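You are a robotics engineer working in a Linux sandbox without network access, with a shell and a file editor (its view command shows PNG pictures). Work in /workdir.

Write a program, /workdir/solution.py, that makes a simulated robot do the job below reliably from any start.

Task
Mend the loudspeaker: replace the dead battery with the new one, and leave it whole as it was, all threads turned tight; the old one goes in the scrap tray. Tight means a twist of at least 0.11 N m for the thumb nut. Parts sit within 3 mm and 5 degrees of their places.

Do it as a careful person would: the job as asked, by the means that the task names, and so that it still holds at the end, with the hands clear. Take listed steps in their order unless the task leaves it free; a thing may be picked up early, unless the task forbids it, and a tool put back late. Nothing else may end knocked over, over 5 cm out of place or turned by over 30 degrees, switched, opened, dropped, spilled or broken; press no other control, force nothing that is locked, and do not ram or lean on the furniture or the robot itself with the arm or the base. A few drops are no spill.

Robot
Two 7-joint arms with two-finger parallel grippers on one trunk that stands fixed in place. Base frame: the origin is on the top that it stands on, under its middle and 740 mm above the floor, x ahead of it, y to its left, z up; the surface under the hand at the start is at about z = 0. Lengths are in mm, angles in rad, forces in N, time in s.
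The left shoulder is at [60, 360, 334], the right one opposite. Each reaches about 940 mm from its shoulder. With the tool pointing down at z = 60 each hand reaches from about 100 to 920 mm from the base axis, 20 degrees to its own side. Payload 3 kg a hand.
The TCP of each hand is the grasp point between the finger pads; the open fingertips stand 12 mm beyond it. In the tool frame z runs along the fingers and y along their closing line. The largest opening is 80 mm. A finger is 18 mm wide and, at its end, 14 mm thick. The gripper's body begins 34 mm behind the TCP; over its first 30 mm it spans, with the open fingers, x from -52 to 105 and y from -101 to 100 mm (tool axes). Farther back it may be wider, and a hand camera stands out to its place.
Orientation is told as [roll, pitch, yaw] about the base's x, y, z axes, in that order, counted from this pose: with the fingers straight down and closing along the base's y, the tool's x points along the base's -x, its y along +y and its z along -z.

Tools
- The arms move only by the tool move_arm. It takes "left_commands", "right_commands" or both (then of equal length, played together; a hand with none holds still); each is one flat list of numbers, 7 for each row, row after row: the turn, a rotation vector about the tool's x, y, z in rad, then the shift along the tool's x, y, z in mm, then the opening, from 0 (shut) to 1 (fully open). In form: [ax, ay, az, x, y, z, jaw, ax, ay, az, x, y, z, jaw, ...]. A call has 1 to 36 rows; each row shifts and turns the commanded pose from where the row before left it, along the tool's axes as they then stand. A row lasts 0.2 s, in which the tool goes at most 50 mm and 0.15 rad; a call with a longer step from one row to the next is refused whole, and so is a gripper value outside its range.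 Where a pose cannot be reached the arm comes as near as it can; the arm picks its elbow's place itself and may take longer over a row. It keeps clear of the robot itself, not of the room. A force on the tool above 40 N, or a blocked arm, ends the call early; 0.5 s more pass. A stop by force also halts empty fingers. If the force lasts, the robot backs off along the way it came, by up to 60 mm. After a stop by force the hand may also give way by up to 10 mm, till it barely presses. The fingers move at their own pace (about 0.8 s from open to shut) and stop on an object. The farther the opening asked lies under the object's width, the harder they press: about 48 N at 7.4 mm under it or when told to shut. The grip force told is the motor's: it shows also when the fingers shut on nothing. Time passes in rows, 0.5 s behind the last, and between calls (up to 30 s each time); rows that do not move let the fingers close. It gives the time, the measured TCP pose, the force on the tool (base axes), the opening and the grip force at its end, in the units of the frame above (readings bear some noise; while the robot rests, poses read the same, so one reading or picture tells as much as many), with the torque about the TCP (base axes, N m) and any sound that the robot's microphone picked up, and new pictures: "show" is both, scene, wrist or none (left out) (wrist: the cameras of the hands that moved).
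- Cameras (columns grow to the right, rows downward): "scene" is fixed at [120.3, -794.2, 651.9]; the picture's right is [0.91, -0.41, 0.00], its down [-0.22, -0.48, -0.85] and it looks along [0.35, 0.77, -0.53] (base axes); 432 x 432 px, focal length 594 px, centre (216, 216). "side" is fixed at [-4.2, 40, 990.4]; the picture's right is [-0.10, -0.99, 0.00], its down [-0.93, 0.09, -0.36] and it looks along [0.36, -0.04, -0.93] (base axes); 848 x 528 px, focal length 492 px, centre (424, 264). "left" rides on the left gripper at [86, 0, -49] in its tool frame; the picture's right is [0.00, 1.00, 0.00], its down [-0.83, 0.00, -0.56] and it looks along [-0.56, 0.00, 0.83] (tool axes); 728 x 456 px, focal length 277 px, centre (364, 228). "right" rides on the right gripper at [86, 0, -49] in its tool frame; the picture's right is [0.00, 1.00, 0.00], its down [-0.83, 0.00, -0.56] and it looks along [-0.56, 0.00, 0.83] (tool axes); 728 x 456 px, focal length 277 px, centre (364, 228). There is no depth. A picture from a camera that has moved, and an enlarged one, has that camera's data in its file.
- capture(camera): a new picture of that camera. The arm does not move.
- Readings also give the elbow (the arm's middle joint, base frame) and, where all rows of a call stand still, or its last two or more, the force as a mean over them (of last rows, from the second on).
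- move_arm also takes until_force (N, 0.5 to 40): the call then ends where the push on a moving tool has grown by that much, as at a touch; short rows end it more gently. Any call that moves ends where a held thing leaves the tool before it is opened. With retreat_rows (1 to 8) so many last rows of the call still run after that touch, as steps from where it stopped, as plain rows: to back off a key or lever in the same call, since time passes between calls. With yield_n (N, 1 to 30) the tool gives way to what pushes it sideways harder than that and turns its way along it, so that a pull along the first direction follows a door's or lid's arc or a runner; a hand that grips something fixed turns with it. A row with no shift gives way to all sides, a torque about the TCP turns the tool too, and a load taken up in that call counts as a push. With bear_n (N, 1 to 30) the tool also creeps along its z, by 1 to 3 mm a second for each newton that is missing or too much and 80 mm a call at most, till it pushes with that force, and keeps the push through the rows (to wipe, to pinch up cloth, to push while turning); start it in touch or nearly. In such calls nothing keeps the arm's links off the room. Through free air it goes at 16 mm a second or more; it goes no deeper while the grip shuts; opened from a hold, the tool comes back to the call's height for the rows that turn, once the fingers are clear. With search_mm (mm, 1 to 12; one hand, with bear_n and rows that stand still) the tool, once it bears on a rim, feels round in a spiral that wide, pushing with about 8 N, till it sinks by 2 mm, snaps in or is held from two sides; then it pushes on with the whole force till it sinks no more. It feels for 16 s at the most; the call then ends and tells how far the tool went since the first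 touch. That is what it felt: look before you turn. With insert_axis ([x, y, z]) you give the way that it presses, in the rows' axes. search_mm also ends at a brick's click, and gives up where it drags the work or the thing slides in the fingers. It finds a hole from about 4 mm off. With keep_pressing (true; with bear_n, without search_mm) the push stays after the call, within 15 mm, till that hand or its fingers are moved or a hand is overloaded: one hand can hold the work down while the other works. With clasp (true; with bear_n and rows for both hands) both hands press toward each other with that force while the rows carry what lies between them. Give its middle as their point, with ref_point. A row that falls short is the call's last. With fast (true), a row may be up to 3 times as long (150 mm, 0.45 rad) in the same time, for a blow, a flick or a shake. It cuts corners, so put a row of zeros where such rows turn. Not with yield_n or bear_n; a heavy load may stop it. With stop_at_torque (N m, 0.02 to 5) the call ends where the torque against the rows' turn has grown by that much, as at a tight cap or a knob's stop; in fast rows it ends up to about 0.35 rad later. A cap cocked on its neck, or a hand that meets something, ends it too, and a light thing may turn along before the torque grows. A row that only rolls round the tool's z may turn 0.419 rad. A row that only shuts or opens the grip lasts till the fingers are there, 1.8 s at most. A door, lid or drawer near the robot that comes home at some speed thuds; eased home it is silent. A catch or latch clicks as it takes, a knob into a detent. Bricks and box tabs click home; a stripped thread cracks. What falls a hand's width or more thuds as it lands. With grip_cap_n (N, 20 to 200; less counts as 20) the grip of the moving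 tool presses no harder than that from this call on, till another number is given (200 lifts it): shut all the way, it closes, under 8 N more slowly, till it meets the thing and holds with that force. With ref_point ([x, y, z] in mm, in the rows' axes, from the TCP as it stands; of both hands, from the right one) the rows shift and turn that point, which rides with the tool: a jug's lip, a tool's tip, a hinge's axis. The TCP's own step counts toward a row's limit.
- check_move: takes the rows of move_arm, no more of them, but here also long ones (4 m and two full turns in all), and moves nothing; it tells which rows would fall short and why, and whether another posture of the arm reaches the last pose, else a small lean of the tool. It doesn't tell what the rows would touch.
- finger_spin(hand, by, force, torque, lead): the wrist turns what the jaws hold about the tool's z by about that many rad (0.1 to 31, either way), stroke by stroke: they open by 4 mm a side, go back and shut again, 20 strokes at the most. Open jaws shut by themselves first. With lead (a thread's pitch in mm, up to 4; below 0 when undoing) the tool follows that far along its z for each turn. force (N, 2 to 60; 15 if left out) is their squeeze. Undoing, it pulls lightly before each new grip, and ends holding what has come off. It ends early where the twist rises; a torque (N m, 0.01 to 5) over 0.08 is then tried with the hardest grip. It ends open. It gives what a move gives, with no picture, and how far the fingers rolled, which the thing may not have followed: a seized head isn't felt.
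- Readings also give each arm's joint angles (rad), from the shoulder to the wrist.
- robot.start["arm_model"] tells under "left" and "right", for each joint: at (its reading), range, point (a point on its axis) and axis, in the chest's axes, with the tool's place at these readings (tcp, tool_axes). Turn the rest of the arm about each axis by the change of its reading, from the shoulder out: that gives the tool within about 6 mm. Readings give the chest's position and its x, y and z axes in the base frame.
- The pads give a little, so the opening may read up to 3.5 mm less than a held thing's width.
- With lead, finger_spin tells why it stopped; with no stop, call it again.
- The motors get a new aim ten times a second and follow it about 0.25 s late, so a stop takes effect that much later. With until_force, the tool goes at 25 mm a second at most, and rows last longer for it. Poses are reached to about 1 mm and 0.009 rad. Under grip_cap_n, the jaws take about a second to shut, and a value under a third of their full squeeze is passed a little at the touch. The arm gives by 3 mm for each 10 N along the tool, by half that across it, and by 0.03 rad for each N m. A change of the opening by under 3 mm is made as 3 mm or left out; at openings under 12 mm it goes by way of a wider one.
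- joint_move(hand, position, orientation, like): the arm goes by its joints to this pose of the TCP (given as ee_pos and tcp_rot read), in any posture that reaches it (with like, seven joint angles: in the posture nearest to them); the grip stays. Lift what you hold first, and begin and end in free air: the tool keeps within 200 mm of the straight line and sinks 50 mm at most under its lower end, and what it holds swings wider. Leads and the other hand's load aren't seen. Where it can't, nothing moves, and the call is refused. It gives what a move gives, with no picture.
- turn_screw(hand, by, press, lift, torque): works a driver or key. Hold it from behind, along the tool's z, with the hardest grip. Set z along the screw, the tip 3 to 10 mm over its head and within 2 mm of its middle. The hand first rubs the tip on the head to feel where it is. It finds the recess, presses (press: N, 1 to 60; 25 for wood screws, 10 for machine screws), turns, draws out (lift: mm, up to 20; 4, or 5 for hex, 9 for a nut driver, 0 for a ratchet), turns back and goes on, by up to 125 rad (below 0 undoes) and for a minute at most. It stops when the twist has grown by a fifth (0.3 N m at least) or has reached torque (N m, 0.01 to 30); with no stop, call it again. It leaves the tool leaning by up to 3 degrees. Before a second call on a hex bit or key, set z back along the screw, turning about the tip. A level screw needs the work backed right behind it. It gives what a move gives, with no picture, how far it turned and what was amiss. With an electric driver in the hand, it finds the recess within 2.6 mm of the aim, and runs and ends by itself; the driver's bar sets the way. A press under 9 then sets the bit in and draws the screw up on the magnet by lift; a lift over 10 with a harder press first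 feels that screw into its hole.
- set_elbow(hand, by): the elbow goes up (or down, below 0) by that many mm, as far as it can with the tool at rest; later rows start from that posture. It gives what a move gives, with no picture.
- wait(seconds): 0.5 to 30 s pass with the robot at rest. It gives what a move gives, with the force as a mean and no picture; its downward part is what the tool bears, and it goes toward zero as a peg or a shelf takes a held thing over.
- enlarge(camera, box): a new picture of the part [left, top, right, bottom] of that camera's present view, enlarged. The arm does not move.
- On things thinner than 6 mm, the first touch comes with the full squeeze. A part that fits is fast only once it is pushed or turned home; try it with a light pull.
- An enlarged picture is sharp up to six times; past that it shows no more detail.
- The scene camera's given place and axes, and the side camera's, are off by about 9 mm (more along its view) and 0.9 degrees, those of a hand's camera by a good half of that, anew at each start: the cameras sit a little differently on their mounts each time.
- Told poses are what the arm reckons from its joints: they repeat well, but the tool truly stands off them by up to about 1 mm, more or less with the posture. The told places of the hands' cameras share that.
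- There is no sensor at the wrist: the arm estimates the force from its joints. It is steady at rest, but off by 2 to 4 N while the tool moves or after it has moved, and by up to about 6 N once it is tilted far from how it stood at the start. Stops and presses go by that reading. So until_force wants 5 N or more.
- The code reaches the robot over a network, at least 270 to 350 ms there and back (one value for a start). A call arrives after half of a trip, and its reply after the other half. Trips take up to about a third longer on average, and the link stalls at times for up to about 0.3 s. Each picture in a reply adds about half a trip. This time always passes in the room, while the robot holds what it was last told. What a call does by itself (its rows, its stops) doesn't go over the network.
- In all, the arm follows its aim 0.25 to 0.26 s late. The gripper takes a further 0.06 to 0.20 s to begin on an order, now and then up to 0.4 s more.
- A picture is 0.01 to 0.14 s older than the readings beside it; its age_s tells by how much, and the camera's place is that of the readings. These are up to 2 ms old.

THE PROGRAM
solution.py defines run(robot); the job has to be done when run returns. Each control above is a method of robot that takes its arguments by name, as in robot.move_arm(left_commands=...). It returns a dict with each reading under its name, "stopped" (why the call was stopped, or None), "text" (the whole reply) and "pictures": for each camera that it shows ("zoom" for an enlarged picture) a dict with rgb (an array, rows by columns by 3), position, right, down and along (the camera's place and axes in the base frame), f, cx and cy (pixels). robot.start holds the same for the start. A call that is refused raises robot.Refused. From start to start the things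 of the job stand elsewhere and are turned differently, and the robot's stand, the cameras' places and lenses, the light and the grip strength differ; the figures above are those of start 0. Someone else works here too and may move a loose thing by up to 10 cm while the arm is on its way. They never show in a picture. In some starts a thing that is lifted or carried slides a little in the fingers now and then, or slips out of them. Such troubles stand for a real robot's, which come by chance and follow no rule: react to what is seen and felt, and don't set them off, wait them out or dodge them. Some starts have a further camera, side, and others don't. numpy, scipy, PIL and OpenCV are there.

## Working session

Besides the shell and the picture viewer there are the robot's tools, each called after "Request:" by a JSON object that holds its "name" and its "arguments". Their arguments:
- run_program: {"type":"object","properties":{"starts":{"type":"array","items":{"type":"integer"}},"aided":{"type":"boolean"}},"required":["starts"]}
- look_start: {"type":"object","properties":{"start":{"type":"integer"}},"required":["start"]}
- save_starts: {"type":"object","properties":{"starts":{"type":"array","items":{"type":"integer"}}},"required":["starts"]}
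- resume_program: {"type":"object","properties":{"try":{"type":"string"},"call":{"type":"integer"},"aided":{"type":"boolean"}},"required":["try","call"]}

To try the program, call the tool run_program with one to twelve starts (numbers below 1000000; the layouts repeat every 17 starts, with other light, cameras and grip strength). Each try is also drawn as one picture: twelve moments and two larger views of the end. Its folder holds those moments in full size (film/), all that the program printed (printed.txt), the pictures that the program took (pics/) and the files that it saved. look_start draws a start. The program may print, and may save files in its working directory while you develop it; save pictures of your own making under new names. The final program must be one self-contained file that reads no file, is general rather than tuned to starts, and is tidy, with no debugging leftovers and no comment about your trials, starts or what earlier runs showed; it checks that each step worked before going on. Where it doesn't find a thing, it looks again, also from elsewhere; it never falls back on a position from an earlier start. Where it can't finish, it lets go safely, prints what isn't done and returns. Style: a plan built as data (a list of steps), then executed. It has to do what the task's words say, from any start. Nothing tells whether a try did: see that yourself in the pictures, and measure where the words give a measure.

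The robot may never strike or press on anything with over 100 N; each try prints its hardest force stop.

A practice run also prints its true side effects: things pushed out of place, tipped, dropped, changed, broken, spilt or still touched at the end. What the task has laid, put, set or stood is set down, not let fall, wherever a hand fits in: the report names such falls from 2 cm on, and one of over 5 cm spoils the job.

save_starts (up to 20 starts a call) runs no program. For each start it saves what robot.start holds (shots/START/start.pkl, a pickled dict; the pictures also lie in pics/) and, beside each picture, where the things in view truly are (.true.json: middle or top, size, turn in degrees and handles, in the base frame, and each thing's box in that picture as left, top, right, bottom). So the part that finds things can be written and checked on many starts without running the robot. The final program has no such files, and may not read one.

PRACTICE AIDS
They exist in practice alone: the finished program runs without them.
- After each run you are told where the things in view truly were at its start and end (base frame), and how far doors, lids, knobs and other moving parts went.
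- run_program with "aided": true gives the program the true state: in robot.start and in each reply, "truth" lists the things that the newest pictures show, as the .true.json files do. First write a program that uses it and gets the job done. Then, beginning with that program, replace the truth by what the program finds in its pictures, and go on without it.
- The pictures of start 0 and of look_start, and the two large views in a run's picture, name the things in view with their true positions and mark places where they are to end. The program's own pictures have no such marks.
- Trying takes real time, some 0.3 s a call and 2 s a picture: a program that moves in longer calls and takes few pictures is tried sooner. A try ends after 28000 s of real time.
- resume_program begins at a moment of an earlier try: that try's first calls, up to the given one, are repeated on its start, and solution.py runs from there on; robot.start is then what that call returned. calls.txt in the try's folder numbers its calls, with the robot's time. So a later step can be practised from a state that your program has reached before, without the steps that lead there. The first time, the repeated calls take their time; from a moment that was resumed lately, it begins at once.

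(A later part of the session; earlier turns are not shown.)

```bash
cd /workdir && cat src/f_hand.py src/g_job.py
```

```text
# ---------------------------------------------------------------- looking, taking and setting down

LOOK_HEIGHT, FINGER_ROOM, BENCH_MIDDLE = 60.0, 10.0, (330.0, 0.0)
CRAMPED = 15  # from this cost on, a grip is likely to meet something
SHELL_LOOKOUTS = [hand_pose(-43, 0, 100, math.pi, .6), hand_pose(-30, 0, 100, math.pi, .45)]  # camera above the middle
PARKED, PARKED_POSTURE = hand_pose(140, 310, 790, -.55), [.55, -.7, 0, 1.3, 0, 2.5, 0]  # the left hand, out of the way
LEVEL_HAND = frame([[-1, 0, 0], [0, 0, -1], [0, -1, 0]], (320, -60, 300))  # the left hand, pointing to the right
LEVEL_POSTURE = [.7, -.5, 0, 2.6, 2.1, 1, -1]


class Bench:
    """Where everything is, as far as the hand camera has shown it."""

    def __init__(self):
        self.ground = np.full(GROUND.shape[:2], TALLEST, np.float32)
        self.speaker = flat()
        self.stack = [SHELL, DEAD_CELL, BOARD, PLATE, *NUTS, COVER]
        self.loose, self.faces = {}, {}

    def place_of(self, part):
        return self.speaker @ part.seat if part in self.stack else self.loose.get(part)

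    def forget(self, part):
        self.loose.pop(part, None)
        self.stack = [other for other in self.stack if other is not part]

    def things(self, *without):
        """The pose and size of each thing that is not on the map of the ground."""
        return ([(self.speaker, size) for size in JIG_SIZES]
                + [(self.speaker @ flat(x), (8, 8, STUD_TOP)) for x in (-STUD_X, STUD_X)]
                + [(self.place_of(part) @ pose, size) for part in [*self.stack, *self.loose] if part not in without
                   for pose, size in (TRAY_BLOCKS if part is TRAY else [(flat(), part.size)])])

    def room(self, *without, on_ground=True):
        heights = self.ground * on_ground
        for pose, size in self.things(*without):
            stamp(heights, pose, size)
        return Room(heights)

    def orient(self, views, part, options, likely):
        """Of some poses with the same outline, the one in which its top looks as at first, or else the likely one.

        Only the battery, with its label, looks different after half a turn."""
        def score(option):
            headings = [option] if part is NEW_CELL else part.look_alikes(option)[:2]
            looks = part in self.faces and max(resemblance(views, part, pose, self.faces[part]) for pose in headings)
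            return looks + .05 * (option[:3, 0] @ likely[:3, 0] + option[:3, 2] @ likely[:3, 2])

        return max(options, key=score)

    def doubts(self, part, last):
        """A function that tells how unlikely a pose is for a part that has fallen from the last one."""
        room, ground, body = self.room(TRAY), Room(self.ground), body_of(part.size)
        twins = [self.place_of(nut) for nut in NUTS if part in NUTS and self.place_of(nut) is not None]

        def doubt(pose):
            middle, above = pose @ part.middle, np.array([[0, 0, 10.0]])
            impossible = not -4 < middle[2, 3] < 90 or any(apart(middle, twin) < 14 for twin in twins)
            buried = not room.fits([flat(*middle[:3, 3])], above, -5)[0]
            taken = not ground.fits([flat(*middle[:2, 3], -10)], above, 0)[0]
            sunk = max(-carry(pose, body)[:, 2].min() - 3 - part.size[0] / 20, 0)
            on_edge = side_of(pose) % 2 and part not in NUTS
            return impossible + .35 * buried + .2 * taken + sunk / 25 + .1 * on_edge + min(apart(pose, last) / 1500, .15)

        return doubt

    def note(self, views, part, pose):
        """Notes a pose that was measured in space, as lying on the table if the pictures allow that.

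        A nut may have fallen on its stud."""
        if part in NUTS:
            pose = pose @ flat(yaw=math.atan2(-pose[2, 0], pose[2, 1]))
        rest, body = part.rest(side_of(pose)), body_of(part.size)
        place = levelled(pose @ inverse(rest), 0)
        error = np.abs(carry(pose, body) - carry(place @ rest, body)).max()
        loss = refine(views, part, pose)[1] - refine(views, part, place @ rest)[1]
        on_table = ((error < 4.5 or error < 15 and loss < .05)
                    and self.room(part, on_ground=False).fits([place], underside(part), -2.5)[0])
        if part in NUTS and apart(pose, self.speaker @ part.seat) < 3 and tilt_of(pose) < .3:
            self.stack.append(part)
        else:
            self.loose[part] = place @ rest if on_table else pose

    def spot(self, view, part):
        """Looks for a loose part in a picture and notes its place. Gives whether it was seen."""
        last = self.loose.get(part)
        others = self.room(part, on_ground=last is not None)
        poses = [pose for pose in search(view, part) if others.fits([pose], np.zeros((1, 3)), 5)[0]]
        if not poses:
            return False
        pose = poses[0] if last is None else min(poses, key=lambda pose: apart(pose, last))
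        turned = last is not None and pose[:3, 0] @ last[:3, 0] < 0
        self.loose[part] = pose @ flat(yaw=math.pi * turned)
        return True


class Hand:
    """The right hand with its camera, and the left one as its helper.

    held is the part in the right hand, hold that part's pose in the tool frame.
    astray is a part that may lie anyhow, with the pose in which it was last.
    barred are the poses in which the hand has failed to get at a part, cramped the places that left it no good grip."""

    def __init__(self, robot):
        self.arm, self.helper, self.bench = Arm(robot, "right"), Arm(robot, "left"), Bench()
        self.eye = Eye(robot.start["pictures"]["right"], self.arm.tool)
        self.held = self.held_width = self.astray = None
        self.hold = self.bias = flat()
        self.barred, self.cramped = [], []

    def lose(self, part, pose, why):
        """Forgets a part's place. Gives the setback to raise."""
        self.bench.forget(part)
        self.held, self.astray = None, (part, pose)
        return Setback(f"the {part.name} {why}")

    def feel(self, poses, openings=None, **options):
        """Moves, and gives whether a touch or a twist ended the move."""
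        reason = self.arm.follow(poses, openings, **options)
        if self.held and self.arm.width < self.held_width - 4:
            raise self.lose(self.held, self.arm.tool @ self.hold, "slipped out of the fingers")
        return bool(reason)

    def move(self, poses, openings=None, **options):
        if self.feel(poses, openings, **options):
            raise Setback("the arm was stopped: " + self.arm.reply["stopped"])

    def look(self, poses=(), openings=None):
        """Moves through the poses and takes a picture."""
        self.move([*poses, poses[-1] if poses else self.arm.aim], openings, show="wrist")
        return View(self.arm.reply["pictures"]["right"], self.arm.tool, self.eye)

    def slide_room(self):
        """The room to keep under the held part: as far as it can slide before it leaves the fingers, and some more."""
        return FINGERTIP - carry(self.hold, body_of(self.held.size))[:, 2].min() + 5

    def crossing(self, goal, opening):
        """The ends of the lowest clear way from above the hand to above the goal.

        It passes tall things closely where a wider berth would take a long climb."""
        arm, points = self.arm, gripper_points(opening)
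        if self.held:
            load = np.vstack([body_of(self.held.size), underside(self.held)])
            points = np.vstack([points, carry(self.hold, load) + [0, 0, self.slide_room()]])
        known, ground = self.bench.room(on_ground=False), Room(self.bench.ground)
        climbs = np.arange(min(max(arm.aim[2, 3], goal[2, 3]), 130), 500, 6)
        options = [(height + fine, height, margin) for height in climbs for margin, fine in ((12, 0), (5, 100), (0, 200))]
        for _, height, margin in sorted(options):
            start, end = arm.lifted(arm.aim, height), arm.lifted(goal, height)
            way = arm.line(start, end, 8)
            if known.fits(way, points, 12).all() and ground.fits(way, points, margin).all():
                break
        return start, end

    def look_from(self, goal, opening=None):
        """Goes up, across and down to the goal, and takes a picture there."""
        arm, pace = self.arm, 25 if self.held else 45
        opening = arm.opening if opening is None else opening
        start, end = self.crossing(goal, max(opening, arm.width))
        up, onward = arm.line(arm.aim, start, pace / 2), [start, *arm.line(start, end, pace), end, *arm.line(end, goal, pace)]
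        try:
            view = self.look(up + onward, [arm.opening] * len(up) + [opening] * (len(onward) + 1))
        except Setback:
            arm.untwist()
            raise
        arm.settle()
        return view

    def look_down(self, x, y, yaw=QUARTER, z=320.0):
        """Takes a picture of the bench round (x, y) from above everything, or from as near as the arm reaches."""
        places = np.linspace((x, y), BENCH_MIDDLE, 20)
        poses = [flat(*place, 0, yaw) @ hand_pose(-.1 * z, 0, z, 0, .3) for place in places]
        view = self.look_from(max(poses, key=lambda pose: self.arm.reaches(pose, 15)), FULLY_OPEN)
        self.arm.untwist()
        return view

    def survey(self):
        """Looks over the bench for loose things that have been moved."""
        x, y = self.bench.speaker[:2, 3]
        view = self.look_down(x + 20, y - 60, z=360)
        for part, pose in list(self.bench.loose.items()):
            if lies_flat(pose):
                self.bench.spot(view, part)

    def find(self, part):
        """Looks for a part from one place after another, first round where it was last."""
        last = self.bench.loose.get(part, self.bench.speaker)
        x, y = np.clip(last[:2, 3], (300, -150), (480, 300))
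        for dx, dy, yaw in [(0, 0, QUARTER), (0, 0, 0), (0, 0, math.pi), (80, -150, QUARTER), (0, 150, QUARTER)]:
            if lies_flat(last) and self.bench.spot(self.look_down(x + dx, y + dy, yaw), part):
                return
        if part is TRAY:
            raise Setback(f"the {part.name} is nowhere to be seen")
        self.locate(part, last)

    def look_round(self, part):
        """Three pictures of a loose part, from close by and from different sides."""
        arm, centre = self.arm, (self.bench.loose[part] @ part.middle)[:3, 3]
        options = [flat(*centre, yaw) @ nudge([0, 0, 0, 0, pitch, 0]) @ hand_pose(0, 0, height, 0)
                   for height in (90, 170) for pitch in (0, .5) for yaw in np.arange(12) * math.pi / 6]
        costs = (self.bench.room().cost(options, gripper_points(FULLY_OPEN), {0: 1000, 12: 300})
                 + [2000 * (not arm.reaches(pose, 10)) + math.dist(pose[:3, 3], centre) / 2 + 30 * (1 + pose[2, 2])
                    + 10 * abs(arm.yaw(pose) - QUARTER) for pose in options])
        views = []
        for _ in range(3):
            views.append(self.look_from(options[np.argmin(costs)], FULLY_OPEN))
            costs += [max(130 - apart(pose @ self.eye.mount, views[-1].camera), 0) for pose in options]
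        return views

    def locate(self, part, last):
        """Measures the pose of a part that may lie anyhow: from high above first, then from close by."""
        bench = self.bench
        bench.forget(part)
        self.astray, doubt, tried = (part, last), bench.doubts(part, last), []
        x, y = np.clip(last[:2, 3], (300, -100), (450, 250))
        for yaw, spread in ((QUARTER, 1), (math.pi, 2), (0, 2)):
            views = [self.look_down(x + dx, y + dy * spread, yaw) for dx, dy in ((0, 0), (-30, 90), (50, -90))]
            roughs = triangulate(views, part, lambda pose: doubt(pose) + .2 * sum(apart(pose, old) < 25 for old in tried), .25)
            for rough in roughs[:3]:
                tried.append(rough)
                bench.loose[part] = rough
                close = self.look_round(part)
                bench.forget(part)
                for pose in triangulate(close, part, lambda pose: doubt(pose) + (apart(pose, rough) > 40), .42, [rough]):
                    options = [refine(close, part, option, LOOSE_SPREAD)[0] for option in part.look_alikes(pose)]
                    bench.note(close, part, bench.orient(close, part, options, last))
                    self.astray = None
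                    return
        raise Setback(f"the {part.name} is nowhere to be seen")

    def choose_grip(self, part, to_fit, favourite):
        """The grip on a loose part that leaves the most room, and its cost; one that suits if it is to be fitted."""
        room, ground, place, costs = self.bench.room(part), Room(self.bench.ground), self.bench.loose[part], []
        grips = [grip for grip in part.grips if grip.side == side_of(place)]
        for number, grip in enumerate(grips):
            pose, points = place @ grip.pose, gripper_points(grip.width + FINGER_ROOM)
            body = carry(grip.pose, points[points[:, 2] < 0])
            in_part = np.abs(body - [0, 0, part.size[2] / 2]) < np.array(part.size) / 2 + 2
            possible = (self.arm.reaches(pose) and carry(pose, points)[:, 2].min() > 0
                        and not in_part.all(axis=1).any())
            costs.append(room.cost([pose], points, {-20: 10, -10: 10, -5: 10, 0: 10, 2.5: 4, 5: 2, 10: .5})[0]
                         + ground.cost([pose], points, {-45: 20, -30: 20, -20: 20, -10: 15, -5: 10})[0]
                         + sum(max(20 - size_of(inverse(bad) @ pose), 0) for bad in self.barred)
                         + 200 * (not possible) + 12 * grip.askew
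                         + 3 * (to_fit and not grip.suits) + 5 * (1 + pose[2, 2]) + .01 * number - (grip is favourite))
        return grips[np.argmin(costs)], min(costs)

    def shove(self, part):
        """Pushes a part that the fingers cannot get round toward the open, if there is a way."""
        arm, bench, fingers, options = self.arm, self.bench, gripper_points(0), []
        room, fixed = bench.room(part), bench.room(*[other for other in bench.loose if other is not TRAY])
        middle = bench.loose[part] @ part.middle
        height = FINGERTIP + np.clip(middle[2, 3] - 2, 1, 8)
        turns = np.arange(0, 4, .25 if part in NUTS else 1)
        for turn, flip, length in itertools.product(turns, (-1, 1), range(30, 181, 15)):
            ahead, half = levelled(middle, 0) @ flat(yaw=turn * QUARTER), part.size[int(turn) % 2] / 2
            tips = [ahead @ hand_pose(along - half - 14, 0, height, flip * QUARTER) for along in range(-15, length + 1, 5)]
            lane = mesh(half, half + length, -part.size[1] / 4, part.size[1] / 4, middle[2, 3])
            if (arm.reaches(tips[0], 10) and arm.reaches(tips[-1], 10) and room.fits(tips[:1], fingers, 0)[0]
                    and fixed.fits(tips, fingers, 0).all() and fixed.fits([ahead], lane, 0)[0]):
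                shift = flat(*ahead[:3, 0] * length)
                goal, crowded = shift @ levelled(middle, 0), not room.fits([ahead], lane, 0)[0]
                cost = room.cost([goal], underside(part), dict.fromkeys((-10, -5, 0, 12, 25), 250))[0]
< truncated lines 264-460 >
...m, -np.sign(angle) * QUARTER) + helper.line(raised(level, 200), level))
            self.move(arm.line(arm.aim, lying @ inverse(self.hold), 5), until_force=12)
            helper.go([level], 0)
            if abs(helper.width - arm.width) > 4:
                raise Setback(f"the left hand missed the {part.name}")
            self.let_go()
            self.astray = (part, upright)
            self.look_from(raised(upright @ grip.pose, LOOK_HEIGHT), FULLY_OPEN)
            helper.go(helper.roll(level, angle))
            self.grasp(part, refine([self.look()], part, upright, (4, 4, .01, .02, .02, .05))[0], grip)
            self.astray = None
        finally:
            back = flat(y=40) @ helper.aim
            helper.go([helper.aim, *helper.line(helper.aim, back, 20), *helper.line(back, raised(back, 200))], FULLY_OPEN)
            helper.swing(PARKED, PARKED_POSTURE)
        arm.untwist()

    def recover(self):
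        """Finds the part that has gone astray and, unless it is scrap, brings it to lie upright on the table."""
        part, bench = self.astray[0], self.bench
        self.locate(*self.astray)
        if part in bench.loose and part is not DEAD_CELL:
            self.set_right(part)

    def set_right(self, part):
        """Takes a loose part as it lies and sets it down upright, in several stages if need be."""
        for _ in range(5):
            if lies_flat(self.bench.loose[part]):
                return
            grip = self.inspect(part, to_fit=side_of(self.bench.loose[part]) > 0)
            self.grasp(part, self.bench.loose[part], grip)
            if grip.side and grip.suits and part not in NUTS:
                self.turn_over()
            self.lay_aside()
        raise Setback(f"the {part.name} could not be set upright")

    def fetch(self, part):
        """Takes a loose part in a grip that suits the speaker, by way of a better place if need be."""
        for _ in range(3):
            grip = self.inspect(part, to_fit=True)
            if not lies_flat(self.bench.loose[part]):
                self.set_right(part)
                continue
            place = self.bench.loose[part]
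            self.grasp(part, place, grip)
            if grip.suits:
                return
            self.cramped.append(place)
            self.lay_aside()
        raise Setback(f"the {part.name} could not be gripped the right way")


# ---------------------------------------------------------------- the steps

STROKE, NUT_OPENING = 4.6, 27.0
ATTEMPTS = 12


def fold_away(hand, _):
    """Lifts both hands clear of the bench and parks the left one."""
    for arm in (hand.helper, hand.arm):
        top = flat(-30, 0, max(380 - arm.aim[2, 3], 0)) @ arm.aim
        onward = arm.line(top, flat(120, 40, -60) @ PARKED) if arm is hand.helper else []
        arm.go(arm.line(arm.aim, top) + onward, FULLY_OPEN)
    hand.helper.swing(PARKED, PARKED_POSTURE)


def find_speaker(hand):
    """Gives a picture that shows the closed speaker, and its cover's pose."""
    for x, y, yaw in [(300, -20, QUARTER), (300, 150, QUARTER), (330, 80, 0), (300, -200, QUARTER)]:
        view = hand.look_down(x, y, yaw, 380)
        hand.eye.learn_table(view)
        for cover in search(view, COVER, COVER.seat[2, 3]):
            return view, cover @ flat(yaw=math.pi * (wrap(yaw_of(cover)) > 0))
    raise Setback("the speaker is nowhere to be seen")


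def map_bench(hand, _):
    """Finds the speaker, calibrates the camera on it, and maps what stands round it."""
    arm, bench = hand.arm, hand.bench
    overview, cover = find_speaker(hand)
    poses = [cover @ hand_pose(x, 0, 116, yaw) for x, yaw in ((0, math.pi), (0, -QUARTER), (0, QUARTER), (70, QUARTER))]
    close_views = [hand.look_from(poses[0])] + [hand.look(arm.line(arm.aim, pose)) for pose in poses[1:]]
    cover = hand.eye.calibrate(close_views + [overview], cover)
    if cover is None:
        raise Setback("the pictures of the speaker do not agree")
    bench.speaker = levelled(cover, 0)
    x, y = cover[:2, 3]
    views = [hand.look_down(x, y - 40, 0, 380), hand.look_from(hand_pose(x + 200, y - 100, 380, math.pi)), overview]
    for part in (TRAY, NEW_CELL):
        any(bench.spot(view, part) for view in views)
    bench.ground = carve(views, bench.things())


def take_out(hand, part):
    """Grips a part that sits in the speaker."""
    hand.grasp(part, hand.inspect_speaker(part), part.grips[0])


def unclip(hand):
    """Pulls the cover off while its side pressure holds the shell against the jig's rim."""
    arm, sideways = hand.arm, hand.bench.speaker[:3, 1]
    start = arm.aim
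    for lean in (8, 11, 14):
        leaning = flat(*lean * sideways) @ start
        hand.move(arm.line(arm.aim, leaning, 2))
        for lift in range(2, 12):
            hand.move([raised(leaning, lift)])
            if arm.heard("pop"):
                hand.move(arm.line(arm.aim, raised(start, lift)))
                return
            if arm.tool[2, 3] > start[2, 3] + 4:
                break
        hand.move(arm.line(arm.aim, start, 3))
    hand.let_go()
    hand.bench.stack.append(COVER)
    raise Setback("the cover did not come off")


def nut_grip(hand, nut, height, angle):
    """The hand's pose at the start of a stroke by that angle."""
    stud = hand.bench.speaker @ nut.seat
    return hand_pose(*stud[:2, 3], height + nut.grips[0].pose[2, 3], hand.arm.middle_yaw(stud) - angle / 2)


def stroke(hand, nut, height, angle, pace=.41, **options):
    """Takes a new grip on a nut with its underside at that height and turns it by the angle (above 0: off).

    Gives how far it turned, and whether it met resistance."""
    arm, grip = hand.arm, nut_grip(hand, nut, height, angle)
    hand.move([*arm.roll(arm.aim, arm.yaw(grip) - arm.yaw(arm.aim)), grip], NUT_OPENING)
    arm.settle()
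    rise = np.clip(height + angle * THREAD_LEAD, nut.seat[2, 3], NUT_ON_STUD) - height
    resisted = hand.feel(arm.roll(grip, angle, rise, pace), 0, **options)
    if abs(arm.width - 16.7) > 3:
        hand.move([arm.aim], NUT_OPENING)
        raise hand.lose(nut, hand.bench.place_of(nut), "is not on its stud")
    return abs(arm.yaw(arm.tool) - arm.yaw(grip)), resisted


def plate_height(view, bench, nut):
    plate = refine([view], PLATE, bench.place_of(PLATE), (2, 2, 3, .02, .04, .02))[0]
    return (plate @ flat(nut.seat[0, 3], 0, PLATE.size[2]))[2, 3]


def unscrew(hand, nut):
    """Turns a nut till it lifts off without the speaker."""
    arm, bench = hand.arm, hand.bench
    hand.inspect_speaker(PLATE)
    stud, turned = bench.place_of(nut), 0.0
    grip = nut_grip(hand, nut, stud[2, 3], STROKE)
    hand.look_from(raised(grip, 30), NUT_OPENING)
    hand.move(arm.line(arm.aim, grip, 5), until_force=12)
    while turned < 2 * THREAD_TURN:
        turned += stroke(hand, nut, min(stud[2, 3] + turned * THREAD_LEAD, NUT_ON_STUD), STROKE)[0]
        if turned > THREAD_TURN + 2:
            before, after = hand.look(), hand.look([raised(arm.aim, 3.5)])
            if plate_height(after, bench, nut) - plate_height(before, bench, nut) < 1.5:
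                resting = refine([before], nut, levelled(stud, NUT_ON_STUD))[0]
                return hand.take_up(after, nut, after.tool @ inverse(before.tool) @ resting)
            hand.move([raised(arm.aim, -3.5)])
    raise Setback(f"the {nut.name} did not come off")


def remove(hand, part):
    """Takes a part off the speaker and lays it on the table."""
    if part not in hand.bench.stack:
        hand.inspect(part)
        return
    if part in NUTS:
        unscrew(hand, part)
    else:
        take_out(hand, part)
    if part is COVER:
        unclip(hand)
    hand.lay_aside()


def check_tray(bench, view):
    tray, agreement = refine([view], TRAY, bench.loose[TRAY], reaches=(30, 14, 8))
    if agreement < .4 or apart(tray, bench.loose[TRAY]) > 8:
        del bench.loose[TRAY]
        raise Setback("the scrap tray has been moved")


def in_tray(bench, part, pose):
    corners = carry(inverse(bench.loose[TRAY]) @ pose, body_of(part.size))
    return np.all(np.abs(corners[:, :2]) < np.array(TRAY.size[:2]) / 2 + 2) and corners[:, 2].min() < TRAY_FLOOR + 4


def scrap(hand, part):
    """Lays a part in the scrap tray."""
    arm, bench = hand.arm, hand.bench
    if TRAY not in bench.loose:
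        hand.find(TRAY)
    if part in bench.stack:
        take_out(hand, part)
    elif in_tray(bench, part, bench.loose[part]):
        return bench.forget(part)
    else:
        grip = hand.inspect(part)
        hand.grasp(part, bench.loose[part], grip)
    target = hand.place_in_tray()
    check_tray(bench, hand.look_from(raised(target, 70) @ inverse(hand.hold)))
    if hand.lower(target, 30) > 6:
        raise Setback(f"the {part.name} did not reach the tray's floor")
    rest = hand.resting()
    left = levelled(hand.let_go(), TRAY_FLOOR) @ rest
    view = hand.look(arm.line(arm.aim, raised(arm.aim, 90)))
    left, agreement = refine([view], part, left, reaches=(30, 14, 6))
    if agreement < .5 or not in_tray(bench, part, left):
        raise hand.lose(part, left, "does not lie in the tray")


def bring(hand, part):
    """Measures the speaker's place, then fetches the part that comes next."""
    hand.inspect_speaker(PLATE if PLATE in hand.bench.stack else SHELL)
    hand.fetch(part)


def insert(hand, part, target, snug=1.5, allowed=1.5):
    """Lowers the held part into the speaker, feeling round for the way in if it stands on an edge."""
    arm = hand.arm
    if hand.lower(target, max(part.entry - target[2, 3], 0) + hand.slide_room() + 2) > snug:
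        hand.feel([arm.aim] * 2, bear_n=8, search_mm=4)
        hand.feel(arm.line(arm.aim, raised(arm.aim, -hand.height_above(target) - 4), 2), until_force=8)
    gap = hand.height_above(target)
    if not -2.5 < gap < allowed:
        if part in NUTS and gap < 0:  # upside down, a nut slides over the stud without taking its thread
            hand.hold = part.look_alikes(hand.hold)[2]
        hand.lay_aside()
        raise hand.lose(part, hand.bench.place_of(part), "did not go into its place")


def leave(hand, part):
    """Lets go of a part in the speaker and checks that it sits there."""
    pose = hand.let_go()
    hand.bench.stack.append(part)
    try:
        hand.inspect_speaker(part)
    except Setback:
        raise hand.lose(part, pose, "does not sit in its place") from None


def fit(hand, part):
    """Lays a part in its place in the speaker."""
    bring(hand, part)
    insert(hand, part, hand.bench.speaker @ part.seat)
    leave(hand, part)


def tighten(hand, nut):
    """Runs a nut down its stud, then turns it slowly till it has resisted twice. Gives whether it did."""
    turned, resisted_before = 0.0, False
    for _ in range(20):
        height = max(NUT_ON_STUD - turned * THREAD_LEAD, nut.seat[2, 3])
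        if turned < THREAD_TURN - 2.5:
            turned += stroke(hand, nut, height, -min(STROKE, THREAD_TURN - 1.5 - turned), stop_at_torque=.3)[0]
            continue
        angle, resisted = stroke(hand, nut, height, -2.6, pace=.075, stop_at_torque=.25)
        turned += angle
        if resisted and resisted_before and angle < .4:
            return True
        resisted_before = resisted
    return False


def screw_on(hand, nut):
    """Sets a nut on its stud and turns it tight."""
    arm, bench = hand.arm, hand.bench
    if nut in bench.stack:
        unscrew(hand, nut)
        hand.lay_aside()
    bring(hand, nut)
    grip = nut_grip(hand, nut, NUT_ON_STUD, -STROKE)
    insert(hand, nut, flat(*grip[:2, 3], NUT_ON_STUD, yaw_of(grip @ hand.hold)), 1.2, 2.5)
    hand.let_go()
    bench.stack.append(nut)
    tight = tighten(hand, nut)
    hand.move([arm.aim, *arm.line(arm.aim, raised(arm.aim, 30), 15)], NUT_OPENING)
    if not tight:
        unscrew(hand, nut)
        hand.hold = nut.look_alikes(hand.hold)[2]
        raise Setback(f"the {nut.name} does not get tight, so it is taken to be upside down")


def push_home(hand):
    """Pushes straight down, harder step by step, till there is a snap. Gives whether it came."""
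    arm = hand.arm
    for depth in (6, *[1.5] * 12):
        x, y, push = arm.reply["right_wrist_force"]
        if push > 34:
            break
        hand.feel([flat(.1 * x, .1 * y, -depth) @ arm.aim] * 2)
        if arm.heard("snap"):
            return True
    return False


def clip_on(hand, cover):
    """Sets the cover on the shell and pushes it home."""
    bring(hand, cover)
    insert(hand, cover, hand.bench.speaker @ cover.seat, 2.5, 2.5)
    if not (hand.arm.heard("snap") or push_home(hand)):
        raise Setback("the cover did not snap in")
    hand.let_go()
    hand.bench.stack.append(cover)


def stand_back(hand, _):
    hand.inspect_speaker(COVER)
    hand.survey()


Step = namedtuple("Step", "aim action part")
PLAN = [
    Step("lift the hands clear", fold_away, None),
    Step("find the speaker and map the bench", map_bench, None),
    Step("take off the cover", remove, COVER),
    *[Step(f"unscrew the {nut.name}", remove, nut) for nut in NUTS],
    Step("take out the driver plate", remove, PLATE),
    Step("take out the board", remove, BOARD),
    Step("put the dead battery in the scrap tray", scrap, DEAD_CELL),
    Step("put in the new battery", fit, NEW_CELL),
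    Step("put back the board", fit, BOARD),
    Step("put back the driver plate", fit, PLATE),
    *[Step(f"screw the {nut.name} tight", screw_on, nut) for nut in NUTS],
    Step("clip the cover on", clip_on, COVER),
    Step("check the speaker and stand back", stand_back, None),
]


def carry_out(step, hand, refused):
    """Tries a step till it has worked, each time with an empty hand. Gives whether it did."""
    for _ in range(ATTEMPTS):
        try:
            if hand.held:
                hand.lay_aside()
            if step.part:
                hand.survey()
            if hand.astray:
                hand.recover()
            step.action(hand, step.part)
            return True
        except (Setback, refused) as trouble:
            print(f"While trying to {step.aim}: {trouble}.")
    return False


def withdraw(hand, refused):
    """Sets down what the hand holds, opens it and lifts it clear, as far as each of these can be done."""
    arm = hand.arm
    for action in (lambda: hand.held and hand.lay_aside(),
                   lambda: hand.held and hand.feel(arm.line(arm.aim, raised(arm.aim, -arm.aim[2, 3])), until_force=8),
                   hand.let_go, lambda: arm.go(arm.line(arm.aim, raised(arm.aim, max(300 - arm.aim[2, 3], 0))))):
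        with contextlib.suppress(Setback, refused):
            action()


def run(robot):
    hand = Hand(robot)
    for number, step in enumerate(PLAN):
        if not carry_out(step, hand, robot.Refused):
            withdraw(hand, robot.Refused)
            print("Not done: " + "; ".join(rest.aim for rest in PLAN[number:]) + ".")
            return
    print("The loudspeaker is mended.")
```

```bash
cd /workdir && sed -n 255,462p src/f_hand.py
```

```text
        for turn, flip, length in itertools.product(turns, (-1, 1), range(30, 181, 15)):
            ahead, half = levelled(middle, 0) @ flat(yaw=turn * QUARTER), part.size[int(turn) % 2] / 2
            tips = [ahead @ hand_pose(along - half - 14, 0, height, flip * QUARTER) for along in range(-15, length + 1, 5)]
            lane = mesh(half, half + length, -part.size[1] / 4, part.size[1] / 4, middle[2, 3])
            if (arm.reaches(tips[0], 10) and arm.reaches(tips[-1], 10) and room.fits(tips[:1], fingers, 0)[0]
                    and fixed.fits(tips, fingers, 0).all() and fixed.fits([ahead], lane, 0)[0]):
                shift = flat(*ahead[:3, 0] * length)
                goal, crowded = shift @ levelled(middle, 0), not room.fits([ahead], lane, 0)[0]
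                cost = room.cost([goal], underside(part), dict.fromkeys((-10, -5, 0, 12, 25), 250))[0]
                if arm.reaches(hand_pose(*goal[:2, 3], 20, QUARTER), 30 + 70 * crowded):
                    options.append((cost + 1500 * crowded + length + 10 * arm.twist(tips[0]), shift, tips))
        if not options:
            return
        _, shift, tips = min(options, key=lambda option: option[0])
        self.look_from(raised(tips[0], LOOK_HEIGHT), 0)
        if not self.feel(arm.line(arm.aim, tips[0], 5), until_force=10):
            self.feel(tips, until_force=15)
        self.move([flat(*-5 * shift[:3, 3] / np.linalg.norm(shift[:3, 3])) @ arm.aim])
        self.locate(part, shift @ bench.loose[part])

    def inspect(self, part, to_fit=False):
        """Finds a loose part and measures its place from close by. Gives the grip to take it with."""
        bench, grip = self.bench, None
        if part not in bench.loose:
            self.find(part)
        if self.choose_grip(part, to_fit, None)[1] > CRAMPED:
            self.shove(part)
        for attempt in range(6):
            expected, grip = bench.loose[part], self.choose_grip(part, to_fit, grip)[0]
            try:
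                view = self.look_from(raised(expected @ grip.pose, LOOK_HEIGHT), FULLY_OPEN)
            except Setback:
                self.barred.append(expected @ grip.pose)
                raise
            pose, agreement = refine([view], part, expected, reaches=FAR)
            if agreement < (.55 if lies_flat(pose) else .4):
                self.barred.append(expected @ grip.pose)
                self.find(part)
                continue
            headings = part.look_alikes(pose)[:2]
            if part is NEW_CELL and part not in bench.faces:
                bench.faces[part] = max([face_of(view, part, option) for option in headings], key=label_side)
            pose = bench.loose[part] = bench.orient([view], part, headings, pose)
            if size_of(inverse(expected) @ pose) < 12 and (attempt > 2 or self.choose_grip(part, to_fit, grip)[0] is grip):
                return grip
        raise Setback(f"the {part.name}'s place could not be measured")

    def inspect_speaker(self, part):
        """Measures the pose of a part that sits in the speaker, and by those without play the speaker's own."""
        bench = self.bench
        expected = bench.place_of(part)
        poses = SHELL_LOOKOUTS if part is SHELL else [raised(part.grips[0].pose, LOOK_HEIGHT)]
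        view = self.look_from(max([expected @ pose for pose in poses], key=lambda pose: self.arm.reaches(pose, 20)), FULLY_OPEN)
        found, agreement = refine([view], part, expected)
        if agreement < .45 or apart(found, expected) > 3.5 or abs(yaw_of(inverse(expected) @ found)) > math.radians(5):
            raise Setback(f"the {part.name} does not sit in its place")
        if part in (BOARD, PLATE, COVER):
            bench.faces.setdefault(part, face_of(view, part, found))
        if part in (SHELL, PLATE, COVER):
            bench.speaker = levelled(found @ inverse(part.seat), 0)
        return found

    def grasp(self, part, pose, grip):
        """Comes down from the looking height and shuts the fingers on a part."""
        arm, goal = self.arm, pose @ grip.pose
        above, near = raised(goal, LOOK_HEIGHT), goal @ flat(25 * goal[2, 0], 0, 25 * goal[2, 2])
        path = [arm.aim, *arm.line(arm.aim, above), *arm.line(above, near, 5), *arm.line(near, goal, 5)]
        if self.feel(path, grip.width + FINGER_ROOM, until_force=12):
            if math.dist(arm.tool[:3, 3], goal[:3, 3]) > 3:
                self.barred.append(goal)
                raise Setback(f"the fingers met something on their way to the {part.name}")
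            self.move([raised(arm.tool, .5)])
        view = self.look([arm.aim], 0)
        if abs(arm.width + .8 - grip.width) > 3:
            self.move([arm.aim], grip.width + FINGER_ROOM)
            raise Setback(f"the fingers have no hold on the {part.name} yet")
        seen, agreement = refine([view], part, pose)
        self.take_up(view, part, seen if agreement > .3 else pose)

    def take_up(self, view, part, pose):
        """Notes how a part lies in the fingers, and by how much a picture alone would misjudge that."""
        self.held, self.hold, self.held_width = part, inverse(view.tool) @ pose, self.arm.width
        self.bias = inverse(refine([view], part, pose, SLIDE_SPREAD, axes=view.tool)[0]) @ pose
        self.bench.forget(part)

    def check_hold(self, view):
        """Measures how the part lies in the fingers now."""
        expected = view.tool @ self.hold @ inverse(self.bias)
        pose, agreement = refine([view], self.held, expected, SLIDE_SPREAD, VERY_FAR, view.tool)
        if agreement < .3:
            pose, agreement = refine([view], self.held, expected, TWIST_SPREAD, VERY_FAR, view.tool)
        if agreement > max(refine([view], self.held, expected, [1e-4] * 6, (3,))[1] + .15, .4):
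            self.hold = inverse(view.tool) @ pose @ self.bias

    def lower(self, target, clearance):
        """Brings the held part down on the target till it touches. Gives how far above the target it stopped."""
        arm, clearance = self.arm, max(clearance, self.slide_room())
        self.check_hold(self.look_from(raised(target, clearance) @ inverse(self.hold)))
        goal = target @ inverse(self.hold)
        above, near, below = (raised(goal, height) for height in (clearance, 5, -5))
        self.feel([*arm.line(arm.aim, above), above, *arm.line(above, near, 4), *arm.line(near, below, 1.5)], until_force=8)
        gap = clearance + 2
        while 1.5 < self.height_above(target) < gap - 1:
            gap = self.height_above(target)
            self.feel(arm.line(arm.aim, below, 2), until_force=11)
        if self.height_above(target) > 1.5:
            self.check_hold(self.look())
        return self.height_above(target)

    def height_above(self, target):
        return (self.arm.tool @ self.hold)[2, 3] - target[2, 3]

    def let_go(self):
        """Takes the push off the part and opens the fingers. Gives the pose in which it was left."""
        arm = self.arm
        pose, self.held = arm.tool @ self.hold, None
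        relaxed = raised(arm.aim, max(arm.tool[2, 3] - arm.aim[2, 3], 0))
        self.move([relaxed, relaxed], [arm.opening, min(arm.width + FINGER_ROOM, FULLY_OPEN)])
        return pose

    def tips(self):
        """Whether the hand holds a nut that it can bring nearer to upright by leaning."""
        return self.held in NUTS and self.hold[2, 2] > -.7 and self.hold[0, 2] > .3

    def resting(self):
        """The pose in which to set the held part down: tipped, or else as it hangs."""
        if self.tips():
            return self.held.on_table(hand_pose(0, 0, 0, 0, NUT_TIPPING) @ self.hold)
        return self.held.rest(side_of(FINGERS_DOWN @ self.hold))

    def next_grip(self):
        """The hand's pose in taking the held part up again from where it will rest."""
        if self.tips():
            return hand_pose(0, 0, 15, 0)
        rest = self.resting()
        return rest @ next(grip.pose for grip in self.held.grips if grip.side == side_of(rest) and grip.suits)

    def free_places(self):
        """Places on the table for the held part where it can also be taken up again, the best first."""
        arm, part, room = self.arm, self.held, self.bench.room()
        holds, yaw = [self.resting() @ inverse(self.hold), self.next_grip()], yaw_of(self.bench.speaker)
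        turns = (0, -1, 1, 2)
        places = [flat(x, y, 0, yaw + turn * QUARTER) for x in range(190, 500, 15) for y in range(-250, 480, 15) for turn in turns]
        places = np.array([place for place in places if all(arm.reaches(place @ hold, 30) for hold in holds)])
        hands = [carry(hold, gripper_points(arm.width + FINGER_ROOM)) for hold in holds]
        costs = (room.cost(places, underside(part), {-5: 20000, 7.5: 5000, 15: 500, 25: 250, 35: 100})
                 + room.cost(places, hands[0], {-20: 10000, -10: 10000, 2.5: 5000, 10: 400, 20: 80})
                 + room.cost(places, hands[1], {-10: 1500, 2.5: 1000, 7.5: 500, 12.5: 200, 20: 40})
                 + [apart(place, self.bench.speaker) + 30 * abs(arm.yaw(place @ holds[0]) - arm.yaw(arm.aim))
                    + sum(1000 * (apart(place, bad) < 40) for bad in self.cramped)
                    + sum(150 * max(arm.twist(place @ hold) - 1.9, 0) for hold in holds) for place in places])
        return places[np.argsort(costs)]

    def place_in_tray(self):
        """The best place in the scrap tray for the held part; it may lean if the arm needs that."""
        arm, grip, tray = self.arm, self.resting() @ inverse(self.hold), self.bench.loose[TRAY]
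        options = [(tray @ flat(x, y, TRAY_FLOOR + 25 * math.sin(abs(lean)), turn) @ nudge([0, 0, 0, 0, lean, 0]),
                    math.hypot(x, y) + 200 * abs(lean))
                   for x in (0, -18, 18) for y in (0, -9, 9) for lean in (0, -.3, .3, -.6, .6)
                   for turn in np.arange(12) * math.pi / 6]
        hands = [place @ grip for place, _ in options]
        costs = (self.bench.room(TRAY).cost(hands, gripper_points(arm.width + FINGER_ROOM), {0: 1000, 10: 100, 25: 20})
                 + [fine + 5000 * (not arm.reaches(hand, 10) or hand[2, 0] < -.35) + 5 * abs(arm.yaw(hand) - QUARTER)
                    for hand, (_, fine) in zip(hands, options)])
        return options[np.argmin(costs)][0] @ self.resting()

    def touch_down(self):
        """Brings the held part down on a free place of the table. Gives its pose there."""
        places = self.free_places()
        for _ in range(3):
            target = places[0] @ self.resting()
            try:
                if self.lower(target, 55) < 6:
                    return target
            except Setback:
                if not self.held:
                    raise
            places = [place for place in places if apart(place, places[0]) > 130]
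        raise Setback(f"no place was free for the {self.held.name}")

    def lay_aside(self):
        """Sets the held part down on the table."""
        part, target = self.held, self.touch_down()
        self.bench.loose[part] = target
        self.let_go()
        view = self.look(self.arm.line(self.arm.aim, raised(self.arm.aim, LOOK_HEIGHT)))
        if part in NUTS and not lies_flat(target):
            return self.locate(part, target)
        self.bench.loose[part], agreement = refine([view], part, target, reaches=FAR)
        if agreement < .5:
            raise self.lose(part, target, "does not lie where it was put")

    def turn_over(self):
        """Hands the held part to the left hand, which rolls it upright, and takes it back."""
        arm, helper, part = self.arm, self.helper, self.held
        side, end = side_of(FINGERS_DOWN @ self.hold), -np.sign(self.hold[0, 0])
        angle = wrap(-end * side * QUARTER - .5) + .5
        level = LEVEL_HAND @ flat(yaw=np.sign(angle) * QUARTER)
        jaws = flat(*level[:3, 3], end * QUARTER)
        inset = inverse(part.middle @ flat(end * (part.size[0] / 2 - 8)))
        lying, upright = jaws @ rolled(side) @ inset, jaws @ inset
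        grip = part.spare_grip(0, -part.size[0] / 4, -.3, math.pi * (end < 0))
        self.check_hold(self.look_from(flat(y=-60) @ lying @ inverse(self.hold)))
        helper.swing(raised(LEVEL_HAND, 200), LEVEL_POSTURE)
        try:
            helper.go(helper.roll(helper.aim, -np.sign(angle) * QUARTER) + helper.line(raised(level, 200), level))
            self.move(arm.line(arm.aim, lying @ inverse(self.hold), 5), until_force=12)
            helper.go([level], 0)
```

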